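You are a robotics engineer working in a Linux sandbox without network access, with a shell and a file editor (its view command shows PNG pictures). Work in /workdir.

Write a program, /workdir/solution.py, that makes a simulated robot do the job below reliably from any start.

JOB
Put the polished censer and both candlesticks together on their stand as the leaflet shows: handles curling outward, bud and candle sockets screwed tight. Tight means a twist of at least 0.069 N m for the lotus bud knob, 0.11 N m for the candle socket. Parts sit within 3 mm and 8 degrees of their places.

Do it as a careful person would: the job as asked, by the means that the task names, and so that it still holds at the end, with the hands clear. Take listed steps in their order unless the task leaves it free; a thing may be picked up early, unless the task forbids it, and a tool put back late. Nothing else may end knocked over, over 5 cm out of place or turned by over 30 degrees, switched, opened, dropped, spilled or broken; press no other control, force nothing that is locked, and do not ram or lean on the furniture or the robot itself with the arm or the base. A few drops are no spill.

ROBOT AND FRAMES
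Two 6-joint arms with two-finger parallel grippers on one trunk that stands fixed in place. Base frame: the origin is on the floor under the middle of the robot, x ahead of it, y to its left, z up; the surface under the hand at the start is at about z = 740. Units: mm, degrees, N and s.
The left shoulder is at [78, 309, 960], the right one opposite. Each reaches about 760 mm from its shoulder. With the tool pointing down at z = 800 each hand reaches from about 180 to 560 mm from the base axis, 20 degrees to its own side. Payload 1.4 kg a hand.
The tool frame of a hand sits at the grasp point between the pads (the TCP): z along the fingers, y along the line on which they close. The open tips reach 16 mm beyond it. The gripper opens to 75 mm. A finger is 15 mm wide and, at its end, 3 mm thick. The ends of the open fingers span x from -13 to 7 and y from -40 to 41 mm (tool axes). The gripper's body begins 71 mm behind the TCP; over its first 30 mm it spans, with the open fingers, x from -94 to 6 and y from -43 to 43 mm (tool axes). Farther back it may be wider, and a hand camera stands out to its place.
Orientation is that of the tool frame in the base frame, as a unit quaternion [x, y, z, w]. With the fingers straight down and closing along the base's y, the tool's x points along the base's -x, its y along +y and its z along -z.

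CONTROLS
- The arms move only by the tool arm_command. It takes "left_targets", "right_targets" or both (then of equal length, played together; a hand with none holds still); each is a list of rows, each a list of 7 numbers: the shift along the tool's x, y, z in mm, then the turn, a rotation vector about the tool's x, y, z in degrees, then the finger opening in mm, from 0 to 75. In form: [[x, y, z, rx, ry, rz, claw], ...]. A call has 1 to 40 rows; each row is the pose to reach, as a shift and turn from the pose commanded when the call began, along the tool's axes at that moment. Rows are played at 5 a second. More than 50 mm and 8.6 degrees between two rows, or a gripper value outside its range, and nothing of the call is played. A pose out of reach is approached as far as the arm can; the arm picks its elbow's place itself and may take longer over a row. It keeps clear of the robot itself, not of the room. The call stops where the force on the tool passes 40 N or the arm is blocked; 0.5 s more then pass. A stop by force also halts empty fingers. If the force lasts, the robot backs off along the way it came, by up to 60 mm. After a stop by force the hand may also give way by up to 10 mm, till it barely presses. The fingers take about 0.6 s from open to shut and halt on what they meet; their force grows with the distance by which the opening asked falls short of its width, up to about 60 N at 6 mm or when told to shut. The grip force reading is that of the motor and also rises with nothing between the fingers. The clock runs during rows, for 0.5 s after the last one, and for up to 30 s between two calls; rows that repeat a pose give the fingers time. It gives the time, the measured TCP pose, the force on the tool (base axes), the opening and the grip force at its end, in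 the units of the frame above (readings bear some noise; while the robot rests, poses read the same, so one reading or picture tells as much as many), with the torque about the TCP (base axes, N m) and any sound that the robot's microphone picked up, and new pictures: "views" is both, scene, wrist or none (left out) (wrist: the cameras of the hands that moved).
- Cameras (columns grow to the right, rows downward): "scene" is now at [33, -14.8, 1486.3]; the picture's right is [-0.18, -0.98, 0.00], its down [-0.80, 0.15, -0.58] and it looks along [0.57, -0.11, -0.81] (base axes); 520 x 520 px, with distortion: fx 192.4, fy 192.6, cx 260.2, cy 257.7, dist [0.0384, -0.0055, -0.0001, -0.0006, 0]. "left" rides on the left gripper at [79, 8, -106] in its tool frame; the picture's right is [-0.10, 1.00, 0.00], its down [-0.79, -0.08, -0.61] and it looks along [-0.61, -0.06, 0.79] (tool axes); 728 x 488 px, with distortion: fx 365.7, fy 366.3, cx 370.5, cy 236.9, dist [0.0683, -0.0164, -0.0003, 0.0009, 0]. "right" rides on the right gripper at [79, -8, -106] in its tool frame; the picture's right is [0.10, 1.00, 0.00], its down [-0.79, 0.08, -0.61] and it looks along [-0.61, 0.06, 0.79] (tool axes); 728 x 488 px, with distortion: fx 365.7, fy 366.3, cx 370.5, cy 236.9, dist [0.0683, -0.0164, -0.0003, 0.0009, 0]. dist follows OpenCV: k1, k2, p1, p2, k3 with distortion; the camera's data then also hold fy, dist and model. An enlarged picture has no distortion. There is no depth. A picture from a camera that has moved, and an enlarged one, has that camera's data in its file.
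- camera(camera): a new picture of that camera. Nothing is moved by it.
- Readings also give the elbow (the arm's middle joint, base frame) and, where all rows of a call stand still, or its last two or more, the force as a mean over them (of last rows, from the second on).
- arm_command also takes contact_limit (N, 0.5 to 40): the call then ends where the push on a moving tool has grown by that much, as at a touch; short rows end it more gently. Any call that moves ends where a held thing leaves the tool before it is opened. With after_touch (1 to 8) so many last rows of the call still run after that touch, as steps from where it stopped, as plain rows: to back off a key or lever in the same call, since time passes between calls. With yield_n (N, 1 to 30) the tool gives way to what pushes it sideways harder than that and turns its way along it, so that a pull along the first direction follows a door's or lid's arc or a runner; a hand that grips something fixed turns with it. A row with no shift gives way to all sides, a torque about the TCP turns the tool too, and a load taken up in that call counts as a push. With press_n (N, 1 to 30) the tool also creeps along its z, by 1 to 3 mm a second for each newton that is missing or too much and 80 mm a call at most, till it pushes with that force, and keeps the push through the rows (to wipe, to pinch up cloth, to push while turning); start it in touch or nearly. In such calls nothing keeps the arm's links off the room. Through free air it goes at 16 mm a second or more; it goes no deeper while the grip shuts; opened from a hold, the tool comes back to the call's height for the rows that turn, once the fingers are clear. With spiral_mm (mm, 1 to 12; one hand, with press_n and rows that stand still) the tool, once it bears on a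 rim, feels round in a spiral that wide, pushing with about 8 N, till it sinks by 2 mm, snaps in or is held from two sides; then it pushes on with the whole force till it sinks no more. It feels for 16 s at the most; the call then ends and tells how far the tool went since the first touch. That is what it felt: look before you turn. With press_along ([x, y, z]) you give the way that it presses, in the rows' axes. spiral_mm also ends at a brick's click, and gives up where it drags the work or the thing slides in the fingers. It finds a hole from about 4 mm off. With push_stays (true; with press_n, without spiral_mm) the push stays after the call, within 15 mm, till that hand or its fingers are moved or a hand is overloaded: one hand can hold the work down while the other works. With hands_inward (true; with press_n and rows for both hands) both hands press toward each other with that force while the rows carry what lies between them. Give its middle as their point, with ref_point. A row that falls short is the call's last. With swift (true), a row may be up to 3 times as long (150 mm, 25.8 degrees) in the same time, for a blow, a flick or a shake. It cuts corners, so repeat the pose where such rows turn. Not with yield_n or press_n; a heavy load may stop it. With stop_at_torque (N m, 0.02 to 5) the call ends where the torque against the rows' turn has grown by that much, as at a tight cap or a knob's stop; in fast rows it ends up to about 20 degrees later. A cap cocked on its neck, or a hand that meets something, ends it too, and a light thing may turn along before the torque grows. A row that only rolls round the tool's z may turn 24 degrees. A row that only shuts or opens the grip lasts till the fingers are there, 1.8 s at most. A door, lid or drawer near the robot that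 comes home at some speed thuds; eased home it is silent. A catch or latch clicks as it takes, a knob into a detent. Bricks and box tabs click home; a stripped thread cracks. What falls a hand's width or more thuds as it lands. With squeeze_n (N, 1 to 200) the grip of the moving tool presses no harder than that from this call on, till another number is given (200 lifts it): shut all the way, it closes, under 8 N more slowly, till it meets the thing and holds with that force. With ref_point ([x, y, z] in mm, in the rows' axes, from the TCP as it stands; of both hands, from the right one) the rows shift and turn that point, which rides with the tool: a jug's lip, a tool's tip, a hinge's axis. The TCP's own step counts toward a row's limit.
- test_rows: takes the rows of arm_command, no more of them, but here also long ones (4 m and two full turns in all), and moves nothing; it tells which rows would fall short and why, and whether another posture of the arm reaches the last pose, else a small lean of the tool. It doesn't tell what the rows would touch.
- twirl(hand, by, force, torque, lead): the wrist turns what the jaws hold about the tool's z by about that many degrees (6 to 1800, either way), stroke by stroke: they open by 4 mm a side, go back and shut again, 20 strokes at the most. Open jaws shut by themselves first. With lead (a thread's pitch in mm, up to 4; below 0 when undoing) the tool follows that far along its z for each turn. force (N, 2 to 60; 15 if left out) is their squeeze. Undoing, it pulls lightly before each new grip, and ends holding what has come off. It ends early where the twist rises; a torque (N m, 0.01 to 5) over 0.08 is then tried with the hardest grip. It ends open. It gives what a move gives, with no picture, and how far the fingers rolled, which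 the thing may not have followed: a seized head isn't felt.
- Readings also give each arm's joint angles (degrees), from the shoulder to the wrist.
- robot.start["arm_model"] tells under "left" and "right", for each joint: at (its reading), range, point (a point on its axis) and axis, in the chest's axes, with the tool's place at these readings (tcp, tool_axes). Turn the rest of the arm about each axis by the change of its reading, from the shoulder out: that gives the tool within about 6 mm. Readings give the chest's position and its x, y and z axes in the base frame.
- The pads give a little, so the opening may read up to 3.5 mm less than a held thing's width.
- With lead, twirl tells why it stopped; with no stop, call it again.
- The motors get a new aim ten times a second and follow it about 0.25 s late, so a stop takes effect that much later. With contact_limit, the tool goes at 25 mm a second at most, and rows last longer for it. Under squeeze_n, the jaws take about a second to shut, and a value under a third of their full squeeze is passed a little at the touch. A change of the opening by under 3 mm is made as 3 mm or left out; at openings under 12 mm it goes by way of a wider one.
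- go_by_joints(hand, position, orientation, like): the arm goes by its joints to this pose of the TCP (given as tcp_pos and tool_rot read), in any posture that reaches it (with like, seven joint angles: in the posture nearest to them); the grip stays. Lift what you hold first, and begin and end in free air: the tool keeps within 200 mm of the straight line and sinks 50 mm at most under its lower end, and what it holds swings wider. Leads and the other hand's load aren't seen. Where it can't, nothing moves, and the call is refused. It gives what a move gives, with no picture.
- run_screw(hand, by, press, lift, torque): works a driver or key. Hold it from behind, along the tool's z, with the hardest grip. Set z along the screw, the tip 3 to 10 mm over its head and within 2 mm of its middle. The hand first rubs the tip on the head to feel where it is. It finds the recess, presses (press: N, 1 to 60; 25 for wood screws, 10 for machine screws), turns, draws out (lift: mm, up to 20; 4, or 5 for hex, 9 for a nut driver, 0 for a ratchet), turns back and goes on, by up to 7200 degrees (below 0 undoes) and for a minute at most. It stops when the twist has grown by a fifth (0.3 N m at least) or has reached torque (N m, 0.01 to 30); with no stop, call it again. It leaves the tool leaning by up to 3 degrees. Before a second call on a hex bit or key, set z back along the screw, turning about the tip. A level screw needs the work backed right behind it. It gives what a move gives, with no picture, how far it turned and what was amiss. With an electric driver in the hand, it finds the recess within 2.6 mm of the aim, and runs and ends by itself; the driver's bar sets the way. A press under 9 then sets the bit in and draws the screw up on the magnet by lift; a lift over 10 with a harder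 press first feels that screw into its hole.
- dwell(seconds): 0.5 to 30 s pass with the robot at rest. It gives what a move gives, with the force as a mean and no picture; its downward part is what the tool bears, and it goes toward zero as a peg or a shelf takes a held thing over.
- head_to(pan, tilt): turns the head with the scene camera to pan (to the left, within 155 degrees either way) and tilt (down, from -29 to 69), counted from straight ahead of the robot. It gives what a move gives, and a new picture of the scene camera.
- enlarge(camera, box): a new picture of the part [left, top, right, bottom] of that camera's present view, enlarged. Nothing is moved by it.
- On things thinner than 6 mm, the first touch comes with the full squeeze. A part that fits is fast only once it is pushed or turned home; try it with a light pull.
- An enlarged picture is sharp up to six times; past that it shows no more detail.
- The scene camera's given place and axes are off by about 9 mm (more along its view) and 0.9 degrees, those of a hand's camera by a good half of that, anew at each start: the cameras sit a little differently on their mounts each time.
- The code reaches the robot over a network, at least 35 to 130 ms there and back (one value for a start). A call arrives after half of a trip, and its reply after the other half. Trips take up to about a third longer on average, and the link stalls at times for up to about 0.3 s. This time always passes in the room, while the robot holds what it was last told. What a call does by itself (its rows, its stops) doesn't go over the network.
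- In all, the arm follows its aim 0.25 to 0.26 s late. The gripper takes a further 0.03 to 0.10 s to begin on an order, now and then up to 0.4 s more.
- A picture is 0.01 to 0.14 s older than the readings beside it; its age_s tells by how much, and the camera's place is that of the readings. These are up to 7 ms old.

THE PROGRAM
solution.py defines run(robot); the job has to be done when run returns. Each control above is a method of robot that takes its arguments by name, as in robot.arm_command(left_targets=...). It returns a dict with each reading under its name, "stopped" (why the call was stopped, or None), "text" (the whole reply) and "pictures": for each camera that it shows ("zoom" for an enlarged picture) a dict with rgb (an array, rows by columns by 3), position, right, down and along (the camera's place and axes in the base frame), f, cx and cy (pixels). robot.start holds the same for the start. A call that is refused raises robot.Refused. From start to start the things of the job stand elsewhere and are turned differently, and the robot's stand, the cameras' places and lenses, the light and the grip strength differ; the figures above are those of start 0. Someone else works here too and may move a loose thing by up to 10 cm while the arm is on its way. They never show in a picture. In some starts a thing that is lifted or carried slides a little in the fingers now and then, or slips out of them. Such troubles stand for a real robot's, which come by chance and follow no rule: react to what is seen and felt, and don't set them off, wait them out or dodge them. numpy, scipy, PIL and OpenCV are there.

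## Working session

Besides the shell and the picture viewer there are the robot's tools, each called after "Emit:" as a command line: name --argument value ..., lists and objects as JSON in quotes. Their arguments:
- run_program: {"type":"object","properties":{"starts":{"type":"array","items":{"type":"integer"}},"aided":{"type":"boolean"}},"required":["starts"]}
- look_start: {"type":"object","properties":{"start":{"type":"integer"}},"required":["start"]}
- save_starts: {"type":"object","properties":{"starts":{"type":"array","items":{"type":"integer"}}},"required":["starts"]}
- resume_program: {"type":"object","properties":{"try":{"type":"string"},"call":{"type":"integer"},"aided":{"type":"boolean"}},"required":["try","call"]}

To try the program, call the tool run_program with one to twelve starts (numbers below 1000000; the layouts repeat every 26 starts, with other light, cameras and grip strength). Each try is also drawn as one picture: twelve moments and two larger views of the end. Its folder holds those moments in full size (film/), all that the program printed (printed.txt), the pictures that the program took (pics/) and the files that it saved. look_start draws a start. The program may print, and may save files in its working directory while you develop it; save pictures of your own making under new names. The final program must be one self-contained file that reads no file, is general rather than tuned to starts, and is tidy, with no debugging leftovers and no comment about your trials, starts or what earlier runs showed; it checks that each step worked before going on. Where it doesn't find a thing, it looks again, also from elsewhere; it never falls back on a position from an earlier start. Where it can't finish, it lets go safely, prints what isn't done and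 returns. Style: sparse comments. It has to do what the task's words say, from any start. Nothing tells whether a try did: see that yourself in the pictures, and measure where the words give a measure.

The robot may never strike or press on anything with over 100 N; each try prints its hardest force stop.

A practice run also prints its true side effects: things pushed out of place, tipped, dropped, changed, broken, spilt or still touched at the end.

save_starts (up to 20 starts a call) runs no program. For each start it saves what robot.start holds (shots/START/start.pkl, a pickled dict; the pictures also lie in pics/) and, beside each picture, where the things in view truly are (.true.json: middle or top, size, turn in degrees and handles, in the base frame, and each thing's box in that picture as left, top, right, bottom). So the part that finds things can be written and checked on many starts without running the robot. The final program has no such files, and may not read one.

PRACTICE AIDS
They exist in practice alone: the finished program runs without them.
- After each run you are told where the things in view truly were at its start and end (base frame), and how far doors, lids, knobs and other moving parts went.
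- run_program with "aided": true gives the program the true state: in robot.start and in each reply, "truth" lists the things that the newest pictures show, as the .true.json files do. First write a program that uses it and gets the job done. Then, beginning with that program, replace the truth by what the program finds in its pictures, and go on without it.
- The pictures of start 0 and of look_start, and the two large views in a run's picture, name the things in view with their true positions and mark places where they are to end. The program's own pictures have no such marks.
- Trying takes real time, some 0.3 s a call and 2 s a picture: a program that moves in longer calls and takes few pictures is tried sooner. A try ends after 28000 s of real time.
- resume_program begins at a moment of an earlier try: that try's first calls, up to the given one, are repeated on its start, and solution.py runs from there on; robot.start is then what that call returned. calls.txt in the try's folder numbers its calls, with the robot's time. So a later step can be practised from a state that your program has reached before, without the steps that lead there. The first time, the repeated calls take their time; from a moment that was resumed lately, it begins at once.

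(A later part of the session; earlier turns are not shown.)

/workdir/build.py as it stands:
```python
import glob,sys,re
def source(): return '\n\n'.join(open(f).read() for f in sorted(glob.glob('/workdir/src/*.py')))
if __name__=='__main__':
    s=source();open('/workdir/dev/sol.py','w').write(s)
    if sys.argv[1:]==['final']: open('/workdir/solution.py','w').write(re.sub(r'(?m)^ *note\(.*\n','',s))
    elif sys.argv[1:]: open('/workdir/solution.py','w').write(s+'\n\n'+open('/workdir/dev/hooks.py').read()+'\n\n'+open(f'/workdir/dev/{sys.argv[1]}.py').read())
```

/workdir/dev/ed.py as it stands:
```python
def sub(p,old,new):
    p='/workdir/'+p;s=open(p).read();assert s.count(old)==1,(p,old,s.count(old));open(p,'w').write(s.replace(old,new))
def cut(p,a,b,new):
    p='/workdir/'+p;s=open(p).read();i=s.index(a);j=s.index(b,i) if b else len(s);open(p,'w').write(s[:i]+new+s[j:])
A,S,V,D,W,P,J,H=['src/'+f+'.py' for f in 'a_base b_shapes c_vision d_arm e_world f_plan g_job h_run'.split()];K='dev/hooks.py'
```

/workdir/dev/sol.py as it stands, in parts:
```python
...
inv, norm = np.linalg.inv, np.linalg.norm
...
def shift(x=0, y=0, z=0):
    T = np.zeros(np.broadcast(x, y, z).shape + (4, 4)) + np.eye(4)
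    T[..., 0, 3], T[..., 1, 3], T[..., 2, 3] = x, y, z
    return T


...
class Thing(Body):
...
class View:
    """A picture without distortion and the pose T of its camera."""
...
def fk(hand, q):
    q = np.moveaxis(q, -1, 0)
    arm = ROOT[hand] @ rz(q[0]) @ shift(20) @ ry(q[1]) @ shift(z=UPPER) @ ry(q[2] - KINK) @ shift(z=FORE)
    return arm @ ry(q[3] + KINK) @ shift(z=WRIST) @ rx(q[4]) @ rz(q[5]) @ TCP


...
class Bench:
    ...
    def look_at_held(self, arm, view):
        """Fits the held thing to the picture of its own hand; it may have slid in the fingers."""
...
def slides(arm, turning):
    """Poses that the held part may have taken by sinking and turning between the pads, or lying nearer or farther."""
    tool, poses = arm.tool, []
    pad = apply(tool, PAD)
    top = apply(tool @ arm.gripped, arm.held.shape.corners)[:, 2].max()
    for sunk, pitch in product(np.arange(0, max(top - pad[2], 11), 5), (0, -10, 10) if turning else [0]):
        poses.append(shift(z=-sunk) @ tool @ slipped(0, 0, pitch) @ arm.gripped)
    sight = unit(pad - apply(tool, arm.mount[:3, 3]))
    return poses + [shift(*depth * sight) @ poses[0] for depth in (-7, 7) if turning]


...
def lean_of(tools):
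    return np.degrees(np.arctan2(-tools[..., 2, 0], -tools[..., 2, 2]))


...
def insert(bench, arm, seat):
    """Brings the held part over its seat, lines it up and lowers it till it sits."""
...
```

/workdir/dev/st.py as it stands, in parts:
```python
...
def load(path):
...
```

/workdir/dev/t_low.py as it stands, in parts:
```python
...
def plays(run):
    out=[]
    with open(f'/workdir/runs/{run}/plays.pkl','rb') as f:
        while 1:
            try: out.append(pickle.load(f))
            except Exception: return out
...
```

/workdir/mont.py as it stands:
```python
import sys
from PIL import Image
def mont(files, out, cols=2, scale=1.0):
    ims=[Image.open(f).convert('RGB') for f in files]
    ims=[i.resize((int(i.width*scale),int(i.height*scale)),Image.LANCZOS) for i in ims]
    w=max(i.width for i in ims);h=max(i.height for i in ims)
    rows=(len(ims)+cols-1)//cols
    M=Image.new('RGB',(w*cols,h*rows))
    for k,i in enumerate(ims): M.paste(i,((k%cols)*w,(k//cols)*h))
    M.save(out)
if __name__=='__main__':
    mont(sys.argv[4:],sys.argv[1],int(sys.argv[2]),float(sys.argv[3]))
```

```bash
cd /workdir; cat src/g_job.py src/h_run.py
```

```text
# ---------------------------------------------------------------- handling parts

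# The least turn that takes each thread home; its tight twist, and the most that the arm's friction adds to that, in N m.
THREAD, TIGHT, FREE_TWIST = dict(bud=2300, socket=1550), dict(bud=.069, socket=.11), .12
# Where to try next for a seat, along the direction that the hand's camera sees worst.
DITHER = (0, 0, 0, 1.4, -1.4, 2.8, -2.8)


def expect(bench, arm, thing, view):
    """Makes sure that the picture shows the thing where it should be, or else looks for it afresh."""
    if not (view.trusted and (present(thing) or thing.base and thing.base.home and present(thing, .3))):
        bench.forget(thing)
        bench.things += find(view, bench.things, arm.bodies())
        raise Trouble(f'the {thing.kind} is not where it was')


def grip(bench, thing, move):
    arm, kind = move.arm, thing.kind
    rise = headroom(kind, thing.T)

    def grasp(sought=None):
        view = bench.look(arm, sought)
        if sought or thing.seen > 60 or present(thing):
            expect(bench, arm, thing, view)
        return thing.T @ move.tool

    gaps = np.minimum(opened(move.width) + (10, 5, 0), 75)
    room = bench.relief([thing]).under_fingers(thing.T @ move.tool, gaps)
    arm.opening = float(gaps[np.argmax(room > min(room[-1], 5) - .5)])
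    bench.travel(arm, arm.solve(shift(z=rise) @ thing.T @ move.tool))
    T = grasp(thing)
    if abs(apply(inv(T), apply(arm.tool, PAD) - (0, 0, rise))[1]) > (arm.opening - move.width) / 2 - 4:
        note('hover', between(shift(z=rise) @ T, arm.tool))
        bench.slide(arm, shift(z=rise) @ T)
        arm.line_up(shift(z=rise) @ T @ shift(*PAD), shift(*PAD), 1.5, 4)
    bench.slide(arm, shift(z=7) @ T)
    if (arm.tool - T)[2, 3] > 19:
        raise Trouble(f'the fingers do not pass the {kind}')
    T = grasp()
    arm.line_up(T @ shift(*PAD), shift(*PAD), 1, 2)
    arm.lower(T, np.eye(4))
    T = grasp()
    arm.fingers(0)
    note('picked', kind, between(T, arm.tool), arm.gap, move.width)
    if not -5 < arm.gap - move.width < 5.8:
        bench.forget(thing)
        raise Trouble(f'the {kind} is not between the fingers')
    off = between(shift(*PAD), inv(arm.tool) @ T @ shift(*PAD))
    arm.grip = arm.gripped = slipped(off[0], off[2], off[4]) @ inv(move.tool)


def lift(bench, arm, thing):
    arm.held, thing.base = thing, None
    thing.lifts += 1
    bench.withdraw(arm, 30)
    check_held(bench, arm, bench.look(arm))
    arm.gripped = arm.grip


def check_held(bench, arm, view):
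    if arm.gap < 2 or not bench.look_at_held(arm, view):
        raise Trouble(f'the {arm.held.kind} has left the fingers')


def release(bench, arm, rise):
    arm.held = None
    arm.rest(2)
    arm.fingers(opened(arm.gap))
    if abs(lean_of(arm.tool)) > 48:
        bench.slide(arm, arm.tool @ shift(z=-16))
    bench.withdraw(arm, rise)


def best_turn(bench, arm, T, rise, turning=False):
    """The symmetric copy of the held part's goal pose that suits the arm best."""
    thing = arm.held
    poses = T @ symmetries(thing.kind)
    costs = tool_costs(arm, poses @ inv(arm.grip), arm.gap, bench.relief(), rise, True)
    costs = for_turning(costs) if turning else costs
    if np.isinf(costs.min()):
        raise Trouble(f'the {thing.kind} cannot be put there as it is held')
    return poses[costs.argmin()]


def insert(bench, arm, seat):
    """Brings the held part over its seat, lines it up and lowers it till it sits."""
    thing, base, depth = arm.held, seat.base, seat.depth
    place = inv(base.T) @ best_turn(bench, arm, seat.pose, depth + 25, thing.kind in SCREWED)
    entry = 5.5 if depth > 11 else 4

    def goal(height):
        return shift(z=height) @ base.T @ place

    def measure():
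        if watched and bench.look_across(arm, seat):
            return
        view = bench.look(arm)
        if not (view.trusted and any(present(t, .45) for t in bench.things if t.chain()[-1] is base.chain()[-1])):
            raise Trouble(f'the {base.kind} is not where it was')
        check_held(bench, arm, view)

    def height():
        return (arm.tool @ arm.grip - goal(0))[2, 3]

    def line_up(aside):
        for _ in range(5):
            measure()
            note('over', between(goal(depth), arm.tool @ arm.grip), 'left', between(shift(*aside) @ goal(depth), arm.true(arm.solve_by([1], shift(*aside) @ goal(depth), arm.grip)) @ arm.grip)[:3])
            before, azimuth = arm.tool @ arm.grip, arm.q[0]
            arm.line_up(shift(*aside) @ goal(depth), arm.grip, .35, 5 if thing.kind in ROUND else .4)
            if norm(between(before, arm.tool @ arm.grip)[:3]) < (1 if watched else 1.5) and abs(arm.q[0] - azimuth) < .06:
                break

    bench.travel(arm, arm.solve(goal(depth + 25) @ inv(arm.grip)))
    for attempt, dither in enumerate(DITHER):
        watched = False
        measure()
        # A hand's camera sees a handle between its fingers only edge-on, and judges any part's distance poorly.
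        if attempt or thing.kind == 'handle':
            watched = bench.watch(arm, seat)
        aside = dither * unit(np.cross(arm.tool[:3, 1], (0, 0, 1)))
        bench.slide(arm, shift(*aside) @ goal(depth + 6) @ inv(arm.grip), 5)
        line_up(aside)
        # The bowl tips if one of its ears is pressed.
        arm.lower(goal(depth - entry), arm.grip, 1 if thing.kind == 'handle' else 2)
        note('entry', between(goal(depth), arm.tool @ arm.grip))
        measure()
        note('entry', between(goal(depth), arm.tool @ arm.grip))
        if height() < depth - entry + 2:
            if thing.kind in SCREWED:
                break
            bench.slide(arm, shift(*aside) @ goal(-2) @ inv(arm.grip), 4)
            arm.lower(goal(-3), arm.grip, 1)
            note('seated', between(goal(0), arm.tool @ arm.grip))
            if height() < 2:
                break
            if thing.kind == 'handle' and height() < 7:
                # A peg that jams aslant rights itself when it is let go.
                arm.fingers(arm.gap + 6)
                arm.fingers(0)
                arm.lower(goal(0), arm.grip, 0)
                break
        bench.slide(arm, goal(depth + 22) @ inv(arm.grip))
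        arm.sync()
    else:
        raise Trouble(f'the {thing.kind} does not go in')
    thing.sit(base, place)


def screw(bench, arm, thing):
    """Turns the gripped part home in strokes, pressing down so that its base takes up the twist."""
    arm.held, width = None, arm.gap
    angles = np.arange(-77, 78, 7)
    tools = thing.T @ shift(z=1) @ rz(angles) @ inv(arm.grip)
    blocked = np.isinf(tool_costs(arm, tools, width, bench.relief([thing]), 6, True))
    first, last = angles[blocked & (angles < -1)].max(initial=-99), angles[blocked & (angles > 1)].min(initial=99)
    angles, tools = (x[(angles > first) & (angles < last)] for x in (angles, tools))
    if np.ptp(angles) < 30:
        raise Trouble(f'there is no room to turn the {thing.kind}')
    back = arm.solve(tools)
    push = min(20, 68 / norm(between(fk(arm.hand, arm.q), fk(arm.hand, arm.q + arm.pushing(arm.q)))[:3]))
    arm.follow(arm.solve(shift(z=3) @ tools[angles < 1][::-1]), 3)
    limit = max(thing.turned, THREAD[thing.kind]) + 900
    while thing.turned < limit:
        arm.fingers(width + SPARE + 2, 2)
        arm.follow(np.r_[back[:-1:2], back[[-1, -1]]], swift=True)
        arm.fingers(0, 3)
        if abs(arm.gap - width) > 3:
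            bench.forget(thing)
            raise Trouble(f'the {thing.kind} has come off its thread')
        note('regrip', between(tools[-1], arm.tool).round(1))
        stroke = np.r_[back[[-1]], back[::-1], back[:1]]
        arm.follow(stroke, np.minimum(np.arange(1, len(stroke) + 1) / 3, 1) * push)
        thing.twists.append(arm.reply[f'{arm.hand}_torque'][2])
        thing.turned += np.ptp(angles)
        note('twist', len(thing.twists), round(thing.turned), push, thing.twists[-1], arm.reply[arm.hand + '_force'][2], between(tools[0], arm.tool)[:3].round(1))
        arm.follow(np.array([arm.q] * 3), np.array([2, 1, 0]) * push / 3)
        gained = (np.array(thing.twists[-2:]) - min(np.median(thing.twists[:8]), FREE_TWIST)) / TIGHT[thing.kind]
        if thing.turned > THREAD[thing.kind] and gained.min() > 1.2 and gained.mean() > 1.6:
            return
    raise Trouble(f'the {thing.kind} does not come tight')


def set_down(bench, arm, places, onward=0):
    """Sets the held part down at the best of these places."""
    thing = arm.held
    for _ in range(3):
        tools, costs = landings(arm, thing.kind, arm.grip, arm.gap, places, bench.relief(), True)
        costs += np.reshape(onward, (-1, 1, 1))
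        if np.isinf(costs.min(initial=np.inf)):
            raise Trouble(f'the {thing.kind} cannot be set down as it is held')
        i, j, k = np.unravel_index(costs.argmin(), costs.shape)
        T, planned = tools[i, j, k], arm.grip
        bench.travel(arm, arm.solve(shift(z=25) @ T))
        bench.look_at_held(arm, bench.look(arm))
        if arm.gap < 2:
            raise Trouble(f'the {thing.kind} has left the fingers')
        if norm(between(planned, arm.grip)) < 4:
            break
    bench.slide(arm, shift(z=5) @ T, 6)
    arm.lower(shift(z=-1.5) @ T, np.eye(4))
    note('set down', between(T, arm.tool), _, k, costs.min(), places[i][:3, 3])
    centre = apply(arm.tool @ arm.grip, thing.shape.mid * [1, 1, .5])
    thing.T = shift(*(centre - apply(places[i], thing.shape.mid * [1, 1, .5]))[:2]) @ places[i]
    release(bench, arm, headroom(thing.kind, thing.T))


def put_away(bench, arm):
    """Puts the held part where it stands safely."""
    kind, relief = arm.held.kind, bench.relief()
    if kind == 'handle':
        seats = [s for s in handle_stations(bench.things) if occupant(bench.things, s) is None]
        costs = [tool_costs(arm, s.pose[None] @ inv(arm.grip), arm.gap, relief, 37, True)[0] for s in seats]
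        if min(costs, default=np.inf) < np.inf:
            with suppress(Trouble):
                insert(bench, arm, seats[np.argmin(costs)])
                return release(bench, arm, 50)
    barred = near(np.array([t.T for t in bench.all('stand') if t is not arm.held]).reshape(-1, 4, 4))
    for lying in (True, False) if kind == 'handle' else (False, True)[:1 + (kind in LAID)]:
        with suppress(Trouble):
            places = free_places(bench, kind, relief, barred, lying)
            return set_down(bench, arm, places, norm(places[:, :2, 3] - arm.tool[:2, 3], axis=1) / 100)


def shove(bench, thing, arm, start, end):
    note('shove', thing.kind, arm.hand, start[:3, 3], end[:3, 3], lean_of(start))
    arm.opening = 0
    bench.travel(arm, arm.solve(shift(z=40) @ start))
    bench.look(arm)
    bench.slide(arm, shift(z=7) @ start)
    arm.lower(start, np.eye(4), 0)
    bench.slide(arm, end, 4)
    bench.slide(arm, nudge(end, between(end, start) * .2))
    bench.withdraw(arm, 40)
    arm.fingers(40)
    bench.forget(thing)
    bench.survey()


def carry_out(bench, thing, move, seat):
    arm, kind = move.arm, thing.kind
    note('bring', kind, arm.hand, move.cost, thing.centre, move.places is not None)
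    on_thread = kind in SCREWED and thing.base
    grip(bench, thing, move)
    if not on_thread:
        lift(bench, arm, thing)
        if isinstance(move.places, np.ndarray):
            set_down(bench, arm, move.places, move.onward)
            if kind == 'stand':
                bench.survey()
            return
        insert(bench, arm, move.places or seat)
    if kind in SCREWED:
        screw(bench, arm, thing)
        thing.home = True
    release(bench, arm, headroom(kind, thing.T))
    if not (bench.look(arm).trusted and present(thing, .4)):
        bench.survey()
    note('DONE', kind, thing.score, thing.contrast, truth_of(kind))
# ---------------------------------------------------------------- the job

HARD = 6


def unfinished(bench):
    """The kinds of part that are not yet in place, in the leaflet's order."""
    return [kind for kind in STEPS if sum(t.home for t in bench.all(kind)) < NEEDED[kind]]


def let_go(bench, arm):
    """Leaves the hand open, empty and raised."""
    thing = arm.held
    if thing:
        arm.rest(4)
        if arm.gap > 2:
            with suppress(Trouble):
                bench.withdraw(arm, 30)
                bench.look_at_held(arm, bench.look(arm))
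                put_away(bench, arm)
        if arm.held:
            thing.T = arm.tool @ arm.grip
            bench.forget(thing)
    if arm.opening == 0:
        release(bench, arm, 40)


def choose(bench, kind):
    """The next move toward having the parts of this kind in place."""
    for absent in bench.missing('stand', 'block', *STEPS):
        if absent in ('stand', kind) or not bench.setbacks and kind == 'plinth':
            bench.hunt(absent)
    stand = bench.all('stand')[0]
    if kind == 'plinth' and (tilt(stand.T) > 1 or stand.lifts < 4 and rehearse(bench) > HARD):
        with suppress(Trouble):
            return stand_move(bench)
    with suppress(Trouble):
        later = [t for t in hemmed_in(bench) if t.kind != kind or NEEDED[kind] > 1]
        return clear_away(bench, later, near(stand.T))
    return with_room(bench, kind)


def remedy(bench, kind):
    """Loose parts that keep eluding the fingers, or offer no grasp, get a closer look and then a push."""
    awkward = [t for t in loose_parts(bench) if t.kind == kind and (
        norm((t.centre - bench.lost_at)[:2]) < 25 or site_costs(bench, kind, t.T, bench.relief([t])).min() > 15)]
    if awkward and bench.setbacks in (2, 5, 8):
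        bench.forget(awkward[0])
        bench.hunt(kind)
    elif awkward and bench.setbacks in (3, 6, 9):
        shove(bench, *best_shove(bench, awkward))


def recover(bench):
    """Empties the hands and looks afresh."""
    for arm in bench.arms:
        arm.sync()
    for arm in bench.arms:
        let_go(bench, arm)
    bench.survey()


def assemble(bench):
    moves, record, troubled = 0, sum(t.home for t in bench.things), False
    while unfinished(bench) and bench.setbacks < 12 and moves < 25:
        moves += 1
        try:
            kind = unfinished(bench)[0]
            if troubled:
                troubled = False
                remedy(bench, kind)
            carry_out(bench, *choose(bench, kind))
            if not unfinished(bench):
                bench.survey()
        except Trouble as why:
            print(why)
            note('TROUBLE', why, truth_of((unfinished(bench) or ['bud'])[0]))
            bench.setbacks, troubled = bench.setbacks + 1, True
            for _ in range(3):
                with suppress(Trouble):
                    recover(bench)
                    break
        if sum(t.home for t in bench.things) > record:
            moves, record, bench.setbacks = 0, sum(t.home for t in bench.things), 0
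        note(bench)


def run(robot):
    bench = Bench(robot)
    try:
        for arm in bench.arms:
            arm.sync()
        bench.survey()
        for arm in bench.arms:
            bench.calibrate(arm)
        assemble(bench)
    except (Trouble, robot.Refused) as why:
        print(why)
        with suppress(Trouble, robot.Refused):
            recover(bench)
    print('Not in place: ' + ', '.join(unfinished(bench)) if unfinished(bench) else 'The set is assembled.')
```

```bash
cd /workdir; cat dev/lg.sh; ls runs | tail -8; dev/lg.sh 059_start35 200 700 "TROUBLE|bring|picked|fits|set down|DONE" 210 | head -90
```

```text
#!/bin/bash
# usage: lg.sh run from to pattern
awk -v a=$2 -v b=$3 '{n=substr($1,2)+0} n>=a&&n<=b' /workdir/runs/$1/log.txt | grep -E "$4" | sed 's/s c[0-9]*\]/]/; s/err(tool axes)//; s/np.float64//g; s/\.0,/,/g; s/  */ /g' | cut -c1-${5:-150}
056_start34
056_start35
056_start36
056_start37
056_start38
057_start31
058_start14
059_start35
[304 520] picked handle [ 0.33 0.32 1.85 0.03 -0.01 0.78] 5.50 6
[306 521] fits 47.31 0.56 [-0.7 -0.1 -0.3 0.1 -0.4 0. ] 67.72 0.62 [-0.3 0. -1.5 0. 0.2 0.3]
[322 535] bring handle left 54.20 [444.35 500.36 743.2 ] True
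[327 543] TROUBLE the handle is not where it was []
[340 551] bring handle left 54.35 [444.34 501.03 743.2 ] True
[349 563] picked handle [ 0.98 -0.66 1.38 0.01 -0.07 0.23] 13.40 14
[351 565] fits -30.75 0.24 [-1.4 -0.2 -0.2 0.1 1. 0.6] -0.96 0.30 [-1.7 0.3 -3.4 0.4 -0.7 -0.2]
[351 565] TROUBLE the handle has left the fingers []
[356 570] fits -33.13 0.24 [-1.4 -0.2 -0.2 0.1 1. 0.5] -4.04 0.29 [-1.6 0.3 -3.5 0.3 -0.7 -0.3]
[359 574] fits -55.44 0.20 [-1.4 -0.1 -0.2 -0. 1. 0.1] -24.14 0.26 [-1.6 0.4 -3.3 0.1 -0.5 -0.8]
[363 580] set down [-2.24 -1.5 -0.67 -0.34 0.58 0.04] 0 0 0.44 [418.7 500.05 743.2 ]
[377 589] bring handle left 53.55 [391.03 508.26 743.2 ] True
[387 603] picked handle [0.14 0.1 0.07 0.05 0.24 0.01] 14.50 14
[389 605] fits 136.39 0.53 [-0.6 -0.5 0.2 0.5 0.1 0.3] 145.22 0.54 [-0.7 -0.6 0.3 1.1 0.1 0.4]
[392 609] fits 175.34 0.60 [-0.2 -0.2 0.2 0.4 -0.3 0.2] 184.51 0.61 [-0.4 -0.3 0.7 0.8 -0.3 0.3]
[394 613] set down [-3.05 -0.34 -1.66 -0.32 0.9 0.32] 0 0 43.29 [425.73 510.17 743.2 ]
[397 617] bring handle left 37.66 [416.76 539.35 743.2 ] True
[407 633] TROUBLE the left arm stopped in row 2 (left hand): the force on the tool passed its limit at 40 N (the readings are from after the stop); the commanded pose is now the measured one []
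[443 670] bring handle left 37.70 [397.85 558.27 743.2 ] True
[452 683] picked handle [ 0.45 -2.34 1.89 -0.67 0.14 -0.34] 12.80 14
[454 684] fits -21.65 0.21 [ 0. -0. 0. 0. 0. 0.2] -21.04 0.21 [-0.1 -0. 0.2 0.1 0. 0.3]
[454 684] TROUBLE the handle has left the fingers []
[459 689] fits -27.28 0.18 [-0.3 0. -0.1 0. -0.1 0.1] -27.03 0.18 [-0.5 -0. 0.1 0.1 -0.1 0.1]
[463 701] fits -33.28 0.16 [-0. 0.2 -0. -0.1 -0. 0.1] 97.95 0.67 [ 3.5 0.5 2.5 -0.6 0.1 1.6]
[492 737] fits 95.77 0.66 [ 0.2 0.1 -0.1 -0.2 0.2 0.3] 96.66 0.66 [ 0.1 0.2 -0. -0.1 0.1 0.5]
[538 796] bring handle right 22.54 [394.08 125.49 843.1 ] False
[549 815] picked handle [-0.02 0.53 0.99 -0.58 -0.13 0.52] 5.50 6
[551 817] fits 69.33 0.55 [ 0. -0.2 -0.1 0. 0.1 -0.2] 88.40 0.64 [-1.5 -0.2 -1.7 -0.1 0.2 -0.3]
[554 824] fits 12.63 0.35 [-0.5 0. -0.3 -0. -0.2 0.1] 53.41 0.50 [-1.1 0. -1.7 0. 0.1 0. ]
[598 878] DONE handle 0.57 -0.01 []
[620 908] picked handle [-0.25 -0.13 0.75 -0.02 0.54 1.02] 5.50 6
[622 910] fits 64.68 0.63 [-0.1 -0.3 -0.2 0.3 -0.1 0.1] 79.95 0.68 [ 0.3 -0.3 -1.5 0.4 0.4 0.3]
[638 923] bring handle left 44.80 [454.47 246.05 743.2 ] True
[648 938] picked handle [ 0.27 -0.35 0.53 -0.2 -0.16 0.39] 14.30 14
[650 939] fits 112.98 0.63 [ 1.8 -0.1 0.2 0.1 0.4 0.6] 121.22 0.64 [ 2.3 0. -0.8 0.3 0.2 0.6]
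[653 948] fits 98.21 0.59 [-0.1 0.1 -0.3 -0.1 0. 0.1] 97.73 0.59 [-0.1 0.1 -0.3 -0.2 0. 0.1]
[698 1003] DONE handle 0.54 0.20 []
[698 1003] TROUBLE no handle is within reach []
```

```bash
cd /workdir; cat dev/hooks.py; cat dev/x1.py; cat dev/x9.py; cat dev/st.py
```

```text
# ---- dev hooks
import sys,pickle,time,os
sys.path.insert(0,'/workdir/dev')
from PIL import Image
np.set_printoptions(precision=2,suppress=True,linewidth=200)
class _Rec:
    def __init__(s,robot): s._r=robot;s.start=robot.start;s.Refused=robot.Refused;s.n=0;s.last=robot.start;s.truth=robot.start.get('truth');s.t=0
    def __getattr__(s,name):
        def f(**k):
            r=getattr(s._r,name)(**k);s.n+=1;s.last=r;s.t=r.get('time',s.t)
            if r.get('truth'): s.truth=r['truth']
            for l in r['text'].split('\n'):
                if any(w in l.lower() for w in('sound','heard','click','thud','crack','short','slid')): note('TEXT',l[:200])
            return r
        return f
_R=None;_log=open('log.txt','w',buffering=1)
_homes=[1]
def note(*a,across=None):
    if across: _overlay(across[0],across[1],[b for b in across[2].bodies() if b is not across[2].held],f'a{_R.n:04d}.jpg');pickle.dump(dict(rgb=across[0].rgb,f=across[0].f,c=across[0].c,T=across[0].T,bodies=[(getattr(b,'kind','handle'),b.T) for b in across[1]],tool=across[2].tool,gap=across[2].gap),open(f'across{_R.n:04d}.pkl','wb'))
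    if isinstance(a[0],Bench):
        n=sum(t.home for t in a[0].things)
        if n!=_homes[0] or not os.path.exists('state_1.pkl'): _homes[0]=n;save_state(a[0],n)
        return
    print(f'[{_R.n} {_R.t:.0f}s c{time.process_time():.0f}]',*[f'{x:.2f}' if isinstance(x,float) else x for x in a],file=_log)
def _kind(t): return {'knob':'bud'}.get(t['name'].split()[-1],t['name'].split()[-1])
def truth_of(kind): return [(t['centre'],t['yaw'],t['tilt']) for t in _R.truth or () if _kind(t)==kind]
def _overlay(view,bodies,others,name):
    im=view.rgb.copy()
    for b in bodies:
        l=outline(view,b,[*bodies,*others],1500)
        for p in l.u[::2]: cv2.circle(im,tuple(int(v) for v in np.round(p*16)),7,(255,0,255),-1,cv2.LINE_AA,4)
    Image.fromarray(im).save(name,quality=90)
_look=Bench.look
def _look2(self,arm,focus=None):
    T0=arm.tool;v=_look(self,arm,focus);seen=[t for t in self.things if t.seen>0 and t is not arm.held and t.kind!='leaflet']
    note('look',arm.hand,v.trusted,'d',between(T0,arm.tool).round(1),' '.join(f'{t.kind[:4]}{t.score:.2f}/{t.contrast:.1f}' for t in seen if t.seen>150))
    _overlay(v,seen,arm.bodies(),f'o{_R.n:04d}.jpg')
    return v
Bench.look=_look2
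_held=Bench.look_at_held
def _offset(t):
    c=[x for x in _R.truth or () if _kind(x)==t.kind]
    if not c: return None,None
    x=min(c,key=lambda x:norm(t.centre-x['centre']));return t.centre-x['centre'],x['tilt']
def _held2(self,arm,v):
    g=arm.gripped;t=arm.held
    keep=(dict(rgb=v.rgb,f=v.f,c=v.c,T=v.T,things=[(t.kind,t.T) for t in self.things if t is not arm.held],kind=t.kind,tool=arm.tool,q=arm.q,gap=arm.gap,grip=arm.gripped,hand=arm.hand,truth=_R.truth))
    ok=_held(self,arm,v)
    if g is not arm.gripped or not ok: pickle.dump(keep,open(f'held{_R.n:04d}.pkl','wb'))
    d,tl=_offset(t);ref=[o for o in (_offset(x)[0] for x in self.things if x is not t and x.seen>100 and x.kind!='leaflet' and x.score>.45) if o is not None]
    err=((d-np.median(ref,0))@arm.tool[:3,:3]).round(1) if d is not None and ref else None
    note('held',t.kind,'SLID' if g is not arm.gripped else '',f'gap {arm.gap} err(tool axes)',err,'tilt',round(float(tilt(t.T))),tl)
    _overlay(v,[x for x in self.things if (x.seen>0 or x is t) and x.kind!='leaflet'],arm.bodies()[:3],f'o{_R.n:04d}.jpg')
    return ok
Bench.look_at_held=_held2
def record(robot):
    global _R
    _R=_Rec(robot);return _R
def save_state(bench,name):
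    ts=bench.things
    d=dict(n=_R.n,things=[(t.kind,t.T,ts.index(t.base) if t.base else None,{k:v for k,v in vars(t).items() if k in('home','turned','twists','lifts','place')}) for t in ts],
           arms=[{k:(ts.index(v) if isinstance(v,Thing) else v) for k,v in vars(a).items() if k not in('robot','reply')} for a in bench.arms],
           bench={k:v for k,v in vars(bench).items() if k not in('robot','things','arms')})
    pickle.dump(d,open(f'state_{name}.pkl','wb'));note('STATE',name)
def load_state(robot,path):
    d=pickle.load(open(path,'rb'));_R.n=d['n'];b=Bench.__new__(Bench);vars(b).update(d['bench']);b.robot=robot
    b.things=[Thing(k,T) for k,T,_,_ in d['things']]
    for t,(_,_,i,x) in zip(b.things,d['things']): t.base=None if i is None else b.things[i];vars(t).update(x)
    b.arms=[]
    for x in d['arms']:
        a=Arm.__new__(Arm);vars(a).update(x);a.robot=robot;a.held=None if a.held is None else b.things[a.held];b.arms.append(a)
    return b
_play=Arm.play;_pl=open('plays.pkl','wb')
def _play2(self,aims,*a,**k):
    q0,a0=self.q,self.aim
    try: _play(self,aims,*a,**k)
    finally:
        pickle.dump(dict(n=_R.n,hand=self.hand,q0=q0,a0=a0,aims=np.array(aims),q=self.q,held=self.held and self.held.kind,grip=self.grip,by=[sys._getframe(i).f_code.co_name for i in(1,2,3)],tag=getattr(self,'tag',None),force=self.reply[self.hand+'_force'],torque=self.reply[self.hand+'_torque'],gap=self.gap),_pl);_pl.flush()
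Arm.play=_play2

_survey=Bench.survey
def _survey2(self,*a,**k):
    before=list(self.things);v=_survey(self,*a,**k);_overlay(v,self.things,[],f's{_R.n:04d}.jpg')
    note('survey gone',[(t.kind,round(t.score,2),round(t.contrast,2)) for t in before if t not in self.things],'new',[t.kind[:4] for t in self.things if t not in before],'missing',list((NEEDED-Counter(t.kind for t in self.things)).elements()))
    return v
Bench.survey=_survey2

_run=run
def run(robot): _run(record(robot))
def run(robot):
    robot=record(robot)
    B=load_state(robot,'/workdir/runs/056_start35/state_5.pkl')
    global unfinished
    _u=unfinished
    for cycle in range(2):
        t,m,s=next_move(B,'handle');arm=m.arm
        grip(B,t,m);lift(B,arm,t)
        spot=[(470,470),(480,250)][cycle]
        T=shift(*spot,800)@rz([20,-30][cycle])@rx([35,-35][cycle])@ry(150)
        B.travel(arm,arm.solve(T));arm.held=None;arm.fingers(40);B.forget(t)
        recover(B);note('DROPPED',[(h.centre,tilt(h.T)) for h in B.all('handle')])
        unfinished=lambda b:['handle']*(sum(h.home for h in b.all('handle'))<cycle+1)
        keep=[h for h in B.all('handle') if h.base and not h.home]
        for h in keep: h.kind="spare";SHAPES["spare"]=h.shape;STEPS_=0
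        NEEDED['handle']=2-len(keep)
        assemble(B)
        NEEDED['handle']=2
        for h in keep: h.kind='handle'
import sys;sys.path.insert(0,'/workdir/dev')
from sol import *
import sol,pickle,time,os
np.set_printoptions(precision=2,suppress=True,linewidth=200)
sol.note=lambda *a,**k:None
def load(path):
    d=pickle.load(open(path,'rb'));b=Bench.__new__(Bench);vars(b).update(d['bench']);b.robot=None
    b.things=[Thing(k,T) for k,T,_,_ in d['things']]
    for t,(_,_,i,x) in zip(b.things,d['things']): t.base=None if i is None else b.things[i];vars(t).update(x)
    for t in b.things:
        if t.base and not hasattr(t,'place'): t.place=inv(t.base.T)@t.T
    b.arms=[]
    for x in d['arms']:
        a=Arm.__new__(Arm);vars(a).update(x);a.held=None if a.held is None else b.things[a.held];b.arms.append(a)
    return b
```

```bash
cd /workdir; python mont.py v/m.png 2 0.9 runs/059_start35/o0327.jpg runs/059_start35/o0351.jpg runs/059_start35/o0454.jpg runs/059_start35/o0463.jpg; ls runs/059_start35/*.pkl; dev/lg.sh 059_start35 322 408 "." 200 | head -50
```

```text
runs/059_start35/across0467.pkl
runs/059_start35/across0471.pkl
runs/059_start35/across0473.pkl
runs/059_start35/across0477.pkl
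runs/059_start35/across0483.pkl
runs/059_start35/across0486.pkl
runs/059_start35/across0489.pkl
runs/059_start35/across0496.pkl
runs/059_start35/across0500.pkl
runs/059_start35/across0502.pkl
runs/059_start35/across0508.pkl
runs/059_start35/across0512.pkl
runs/059_start35/across0516.pkl
runs/059_start35/across0518.pkl
runs/059_start35/across0558.pkl
runs/059_start35/across0562.pkl
runs/059_start35/across0564.pkl
runs/059_start35/across0569.pkl
runs/059_start35/across0574.pkl
runs/059_start35/across0586.pkl
runs/059_start35/across0591.pkl
runs/059_start35/across0657.pkl
runs/059_start35/across0661.pkl
runs/059_start35/across0663.pkl
runs/059_start35/across0667.pkl
runs/059_start35/across0676.pkl
runs/059_start35/across0682.pkl
runs/059_start35/across0690.pkl
runs/059_start35/across0744.pkl
runs/059_start35/across0748.pkl
runs/059_start35/across0750.pkl
runs/059_start35/across0754.pkl
runs/059_start35/across0761.pkl
runs/059_start35/across0765.pkl
runs/059_start35/across0772.pkl
runs/059_start35/across0776.pkl
runs/059_start35/across0778.pkl
runs/059_start35/across0787.pkl
runs/059_start35/across0790.pkl
runs/059_start35/held0351.pkl
runs/059_start35/held0356.pkl
runs/059_start35/held0359.pkl
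runs/059_start35/held0454.pkl
runs/059_start35/held0459.pkl
runs/059_start35/held0463.pkl
runs/059_start35/held0554.pkl
runs/059_start35/plays.pkl
runs/059_start35/state_5.pkl
runs/059_start35/state_6.pkl
runs/059_start35/state_7.pkl
[322 535] inspect plinth 809 0.56 0.48 0.66 [-0.1 -0.1 -1.4 0.8 -0.2 -0.7]
[322 535] inspect bud 128 0.68 0.33 0.74 [-0. -0. -0.6 -0.1 -0.2 -0. ]
[322 535] inspect lid 362 0.60 0.50 0.67 [-0.1 0.2 -0.5 -0.5 0.1 0. ]
[322 535] inspect bowl 810 0.64 0.30 0.63 [-0. 0. 0.4 0.2 -0.3 -0.3]
[322 535] aslant handle 0.77 0.88 0.74 0.86 90.00 91.79 0.96
[322 535] survey gone [] new ['hand'] missing []
[322 535] DROPPED [(array([552.19, 384.42, 778.4 ]), (7.294645231227028e-06)), (array([444.35, 500.36, 743.2 ]), (90.00000012356232))]
[322 535] bring handle left 54.20 [444.35 500.36 743.2 ] True
[325 541] look left True d [ 0.1 -0.7 1.5 -0.3 0. -0. ] stem0.27/0.2 hand0.59/0.8
[327 543] look left False d [-0. 0.1 -0.1 0. -0. 0. ] stem0.27/0.2 hand0.51/0.8
[327 543] aslant handle 0.57 0.86 0.43 0.74 90.00 81.51 2.21
[327 543] aslant handle 0.28 0.52 0.27 0.62 90.00 95.29 5.64
[327 543] TROUBLE the handle is not where it was []
[340 551] inspect plinth 806 0.56 0.48 0.65 [-0.1 -0.1 -1.3 0.8 -0.2 -0.8]
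[340 551] inspect bud 128 0.69 0.32 0.72 [-0. -0. -0.4 -0. -0.2 -0. ]
[340 551] inspect lid 362 0.61 0.50 0.67 [-0.1 0.2 -0.5 -0.5 0.2 0. ]
[340 551] inspect bowl 816 0.60 0.27 0.63 [-0. 0. 0.3 0.3 -0.3 -0.4]
[340 551] survey gone [] new [] missing []
[340 551] STATE 5
[340 551] bring handle left 54.35 [444.34 501.03 743.2 ] True
[343 557] look left True d [ 0.2 -0.2 -2. 0.1 -0.1 0. ] stem0.72/0.5 hand0.54/0.8
[345 559] look left True d [ 0.3 -0.1 0. 0.1 -0. -0. ] stem0.77/0.3 hand0.55/0.8
[348 562] look left True d [-0.1 -0.1 0.1 0. -0. -0. ] stem0.74/0.3 hand0.58/0.8
[349 563] picked handle [ 0.98 -0.66 1.38 0.01 -0.07 0.23] 13.40 14
[351 565] look left True d [-0.3 -0.3 -0.4 -0. 0. -0. ] stem0.73/0.8
[351 565] fits -30.75 0.24 [-1.4 -0.2 -0.2 0.1 1. 0.6] -0.96 0.30 [-1.7 0.3 -3.4 0.4 -0.7 -0.2]
[351 565] held handle gap 13.2 None tilt 89 None
[351 565] TROUBLE the handle has left the fingers []
[356 570] look left True d [-0.1 0. 0.2 -0. 0. -0. ] 
[356 570] fits -33.13 0.24 [-1.4 -0.2 -0.2 0.1 1. 0.5] -4.04 0.29 [-1.6 0.3 -3.5 0.3 -0.7 -0.3]
[356 570] held handle gap 13.2 None tilt 89 None
[359 574] look left True d [ 0.5 1.2 -0.3 0.1 0.1 0. ] bloc0.66/1.0 stem0.75/0.9 dish0.76/0.6
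[359 574] fits -55.44 0.20 [-1.4 -0.1 -0.2 -0. 1. 0.1] -24.14 0.26 [-1.6 0.4 -3.3 0.1 -0.5 -0.8]
[359 574] held handle gap 13.2 None tilt 90 None
[363 580] set down [-2.24 -1.5 -0.67 -0.34 0.58 0.04] 0 0 0.44 [418.7 500.05 743.2 ]
[377 589] inspect plinth 804 0.56 0.47 0.65 [-0.1 -0.1 -1.3 0.9 -0.2 -0.8]
[377 589] inspect bud 128 0.70 0.34 0.73 [-0. 0. -0.4 -0.1 -0.2 -0. ]
[377 589] inspect lid 361 0.60 0.49 0.67 [-0.1 0.2 -0.5 -0.5 0.2 0. ]
[377 589] inspect bowl 806 0.57 0.29 0.64 [-0. 0. 0.2 0.2 -0.2 -0.8]
[377 589] survey gone [] new [] missing []
[377 589] STATE 5
[377 589] bring handle left 53.55 [391.03 508.26 743.2 ] True
[380 596] look left True d [-0.4 0.1 0.5 -0. 0.1 -0.1] stem0.71/0.8 dish0.74/0.6 foot0.88/0.6 hand0.57/0.8
[382 598] look left True d [ 0.3 -0.3 0.6 -0. -0.1 -0. ] stem0.78/0.9 dish0.78/0.6 hand0.52/0.8
[386 602] look left True d [ 0. 0.1 0.1 0. -0. 0. ] stem0.77/0.9 dish0.78/0.6 hand0.53/0.8
[387 603] picked handle [0.14 0.1 0.07 0.05 0.24 0.01] 14.50 14
[389 605] look left True d [-0.5 -0.3 -1. -0. 0. -0.1] bloc0.65/0.9 stem0.69/0.8 dish0.75/0.6
[389 605] fits 136.39 0.53 [-0.6 -0.5 0.2 0.5 0.1 0.3] 145.22 0.54 [-0.7 -0.6 0.3 1.1 0.1 0.4]
[389 605] held handle gap 14.5 None tilt 90 None
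[392 609] look left True d [ 0.5 -0.3 0.6 0. 0.1 0.1] foot0.73/0.8
```

View /workdir/v/m.png

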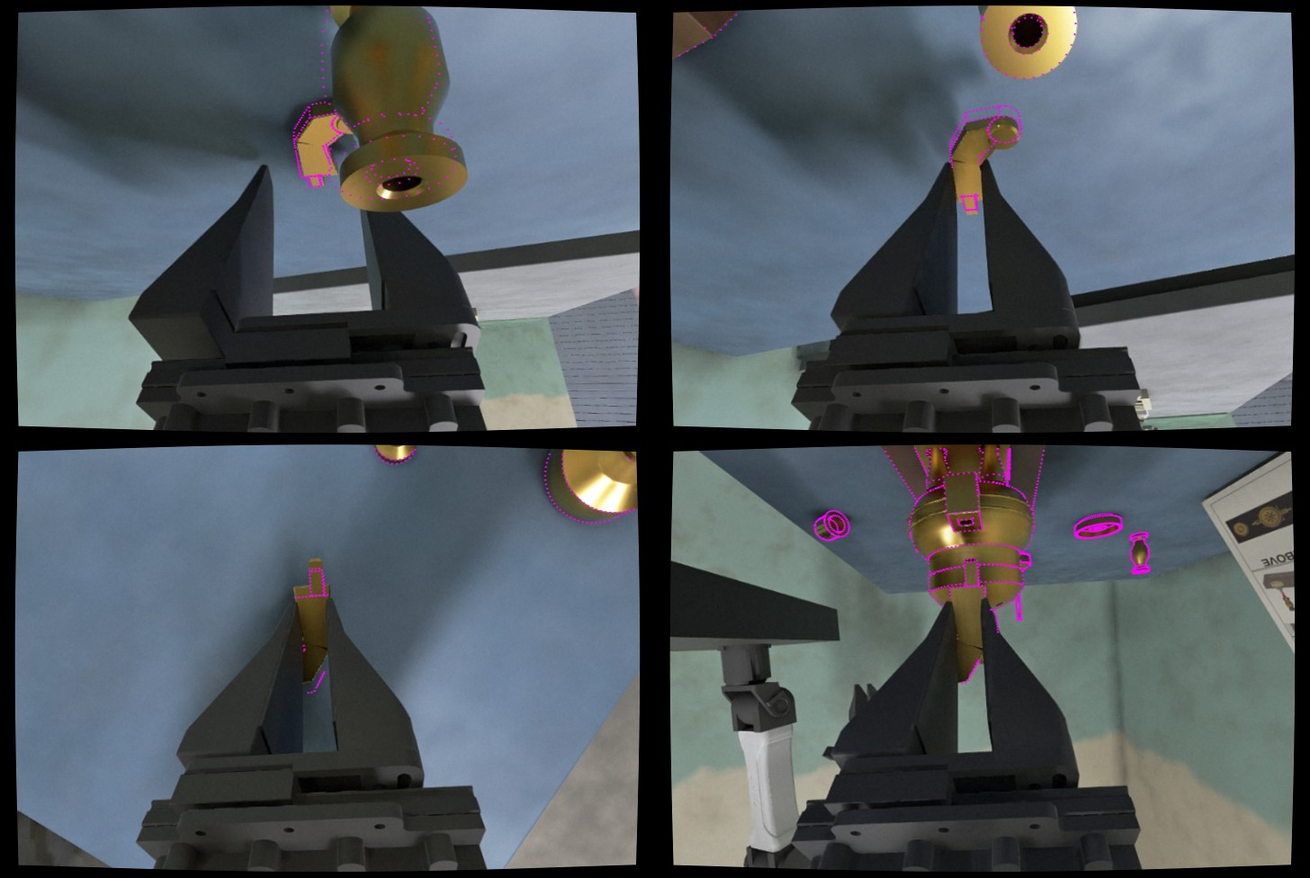

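```bash
cd /workdir; ls dev/*.py | tr '\n' ' '; cat > dev/t_held2.py <<'E'
from st import *
import glob
def mk(d,B):
    arm=B.arms[d['hand']=='right']
    v=View(dict(rgb=d['rgb'],f=d['f'],cx=d['c'][0],cy=d['c'][1]),d['T'])
    B.things=[Thing(k if k!='spare' else 'handle',T) for k,T in d['things']]
    arm.q=d['q'];arm.gap=d['gap'];arm.true=lambda q,e=None,T=d['tool']:T
    arm.mount=inv(d['tool'])@d['T']
    arm.held=Thing(d['kind'],d['tool']@d['grip']);arm.grip=arm.gripped=d['grip']
    return arm,v
sol.note=lambda *a,**k:print('   ',*[f'{x:.2f}' if isinstance(x,float) else x for x in a])
for f in sys.argv[1:]:
    d=pickle.load(open(f,'rb'));B=load('/workdir/runs/056_start35/state_5.pkl')
    arm,v=mk(d,B);print(f,d['kind'],d['gap'],B.look_at_held(arm,v))
E
python - <<'E'
import sys;sys.path.insert(0,'/workdir/dev')
from ed import *
sub(W,"""    return poses + [shift(*depth * sight) @ poses[0] for depth in (-7, 7) if turning]""","""    poses += [shift(*depth * sight) @ poses[0] for depth in (-7, 7) if turning]
    # A handle that is held by its tapering edges may move along them.
    return poses + [poses[0] @ shift(z=along) for along in (-7, -3.5, 3.5, 7) if not turning and arm.gap > 9]""")
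E
python build.py; cd dev; OPENBLAS_NUM_THREADS=1 python t_held2.py ../runs/059_start35/held*.pkl
```

```text
dev/ac.py dev/armfit.py dev/armfit2.py dev/armfit3.py dev/ba.py dev/calcams.py dev/campose.py dev/chk.py dev/dbg.py dev/ed.py dev/fingerfit.py dev/hand.py dev/hooks.py dev/ins.py dev/kin.py dev/layouts.py dev/models.py dev/mosaic.py dev/plays.py dev/plot.py dev/replay.py dev/show.py dev/sol.py dev/st.py dev/survey_fit.py dev/t_22.py dev/t_28.py dev/t_7.py dev/t_across.py dev/t_back.py dev/t_back2.py dev/t_body.py dev/t_c.py dev/t_cal.py dev/t_cliff.py dev/t_d.py dev/t_drift.py dev/t_drift2.py dev/t_ear.py dev/t_ear2.py dev/t_fall.py dev/t_fall2.py dev/t_fall3.py dev/t_far.py dev/t_find.py dev/t_flat.py dev/t_fr.py dev/t_fr2.py dev/t_h.py dev/t_held.py dev/t_hv.py dev/t_hv2.py dev/t_hv3.py dev/t_hv4.py dev/t_hyst.py dev/t_leaf.py dev/t_lie.py dev/t_lie2.py dev/t_low.py dev/t_mask.py dev/t_meet.py dev/t_peg.py dev/t_pl.py dev/t_plate.py dev/t_plate2.py dev/t_plate3.py dev/t_plate4.py dev/t_plate5.py dev/t_probe.py dev/t_prop.py dev/t_reach.py dev/t_reh.py dev/t_route.py dev/t_s2.py dev/t_seats.py dev/t_slip.py dev/t_stable.py dev/t_stand.py dev/t_vp.py dev/t_watch.py dev/twists.py dev/vis.py dev/x1.py dev/x10.py dev/x2.py dev/x3.py dev/x4.py dev/x5.py dev/x6.py dev/x7.py dev/x8.py dev/x9.py     fits -30.75 0.24 [-1.4 -0.2 -0.2  0.1  1.   0.6] 157.21 0.61 [-6.7 -0.4  2.5  0.7  0.5 -0.2]
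../runs/059_start35/held0351.pkl handle 13.2 True
    fits -33.27 0.24 [-1.4 -0.2 -0.2  0.1  1.   0.5] 152.30 0.60 [-6.7 -0.4  2.4  0.7  0.4 -0.3]
../runs/059_start35/held0356.pkl handle 13.2 True
    fits -55.46 0.20 [-1.4 -0.  -0.2 -0.   1.   0.1] 133.98 0.57 [-6.5 -0.3  2.5  0.3  0.9 -0.5]
../runs/059_start35/held0359.pkl handle 13.2 True
    fits -21.65 0.21 [ 0.  -0.   0.   0.   0.   0.2] 96.01 0.66 [ 4.   0.3  1.8 -0.1  0.1  1.7]
../runs/059_start35/held0454.pkl handle 12.8 True
    fits -27.20 0.18 [-0.3  0.  -0.1  0.  -0.1  0.1] 100.51 0.68 [ 3.6  0.2  2.7 -0.1  0.2  1.6]
../runs/059_start35/held0459.pkl handle 12.8 True
    fits -33.39 0.16 [ 0.   0.2 -0.  -0.1 -0.   0.1] 97.82 0.67 [ 3.5  0.5  2.7 -0.6  0.   1.5]
../runs/059_start35/held0463.pkl handle 12.8 True
    fits 12.63 0.35 [-0.5  0.  -0.3 -0.  -0.2  0.1] 53.41 0.50 [-1.1  0.  -1.7  0.   0.1  0. ]
../runs/059_start35/held0554.pkl handle 5.5 True
```

```bash
cd /workdir; dev/lg.sh 059_start35 394 445 "look|bring|TROUBLE|hover|TEXT" 200 | head -20; ls runs/059_start35/o04[0-1]*; python - <<'E'
import sys;sys.path.insert(0,'/workdir/dev')
from st import *
f=open('/workdir/runs/059_start35/plays.pkl','rb')
while True:
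    try:d=pickle.load(f)
    except EOFError:break
    if 397<=d['n']<=409:
        T=fk(d['hand'],d['q']);A=fk(d['hand'],d['aims'][-1])
        print(d['n'],d['by'],d['q'].round(1),T[:3,3].round(1),(A-T)[:3,3].round(1),round(float(lean_of(T))),d['force'],d['gap'])
E
sed -n '197,210p' runs/059_start35/calls.txt | cut -c1-200
```

```text
[397 617] bring handle left 37.66 [416.76 539.35 743.2 ] True
[400 626] look left True d [ 1.1 0.9 -0.6 0.1 -0. 0. ] stem0.72/0.4 foot0.50/0.0 hand0.69/0.9
[402 628] look left True d [ 0.2 -0.1 -0.4 -0. 0. 0. ] stem0.84/1.0 hand0.68/0.8
[406 632] look left True d [ 0.1 -0.1 -0.3 -0. 0. 0. ] hand0.70/0.8
[407 633] TROUBLE the left arm stopped in row 2 (left hand): the force on the tool passed its limit at 40 N (the readings are from after the stop); the commanded pose is now the measured one []
[426 652] look left True d [-1.9 -0.1 0.6 0.1 0.1 -0.1] bloc0.68/0.3 stem0.87/0.9 hand0.69/0.8
[443 670] bring handle left 37.70 [397.85 558.27 743.2 ] True
runs/059_start35/o0400.jpg
runs/059_start35/o0402.jpg
runs/059_start35/o0406.jpg
397 ['follow', 'slide', 'withdraw'] [29.6 40.  95.6 42.8  7.3 89.8] [406.2 522.3 784.6] [ 7.3  3.  14.1] 7 [0.5, 0.0, -3.5] 28.3
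398 ['follow', 'swing', 'travel'] [ 49.9  55.9  81.2  53.8  29.5 -65.1] [402.5 525.6 777.3] [-2.  -2.8 -8.8] -31 [-0.2, 0.2, 2.9] 38.4
401 ['follow', 'slide', 'grip'] [ 50.   58.2  81.7  51.   29.7 -65.3] [402.1 525.1 758.6] [-3.5 -1.5 -7.4] -31 [-0.2, -1.4, 2.4] 38.4
403 ['line_up', 'grip', 'carry_out'] [ 50.   58.1  81.8  50.6  29.5 -65.3] [402.4 526.1 758.7] [1.7 2.  0.4] -31 [0.3, -0.6, 0.1] 38.4
404 ['line_up', 'grip', 'carry_out'] [ 50.   58.1  81.8  50.   29.5 -65.3] [403.9 528.  758. ] [0.5 0.3 1.8] -31 [0.0, 0.3, -0.9] 38.4
405 ['follow', 'lower', 'grip'] [ 50.   58.9  81.8  49.9  29.5 -65.3] [402.2 525.8 752.7] [-2.8 -3.5 -7.8] -31 [-1.2, -0.7, 2.3] 38.4
407 ['rest', 'fingers', 'grip'] [ 50.   58.7  81.5  50.6  30.4 -65.3] [403.9 524.8 757. ] [-0.9  1.7 -2.6] -32 [0.2, 0.9, -0.2] 14.5
197 292.2 s arm_command
198 292.3 s camera
199 293.6 s arm_command
200 295.1 s arm_command
201 295.2 s camera
202 296.7 s arm_command
203 298.2 s arm_command
204 298.3 s camera
205 302.3 s arm_command
206 303.1 s go_by_joints
207 303.2 s camera
208 305.4 s arm_command
209 305.6 s camera
210 307.1 s arm_command
```

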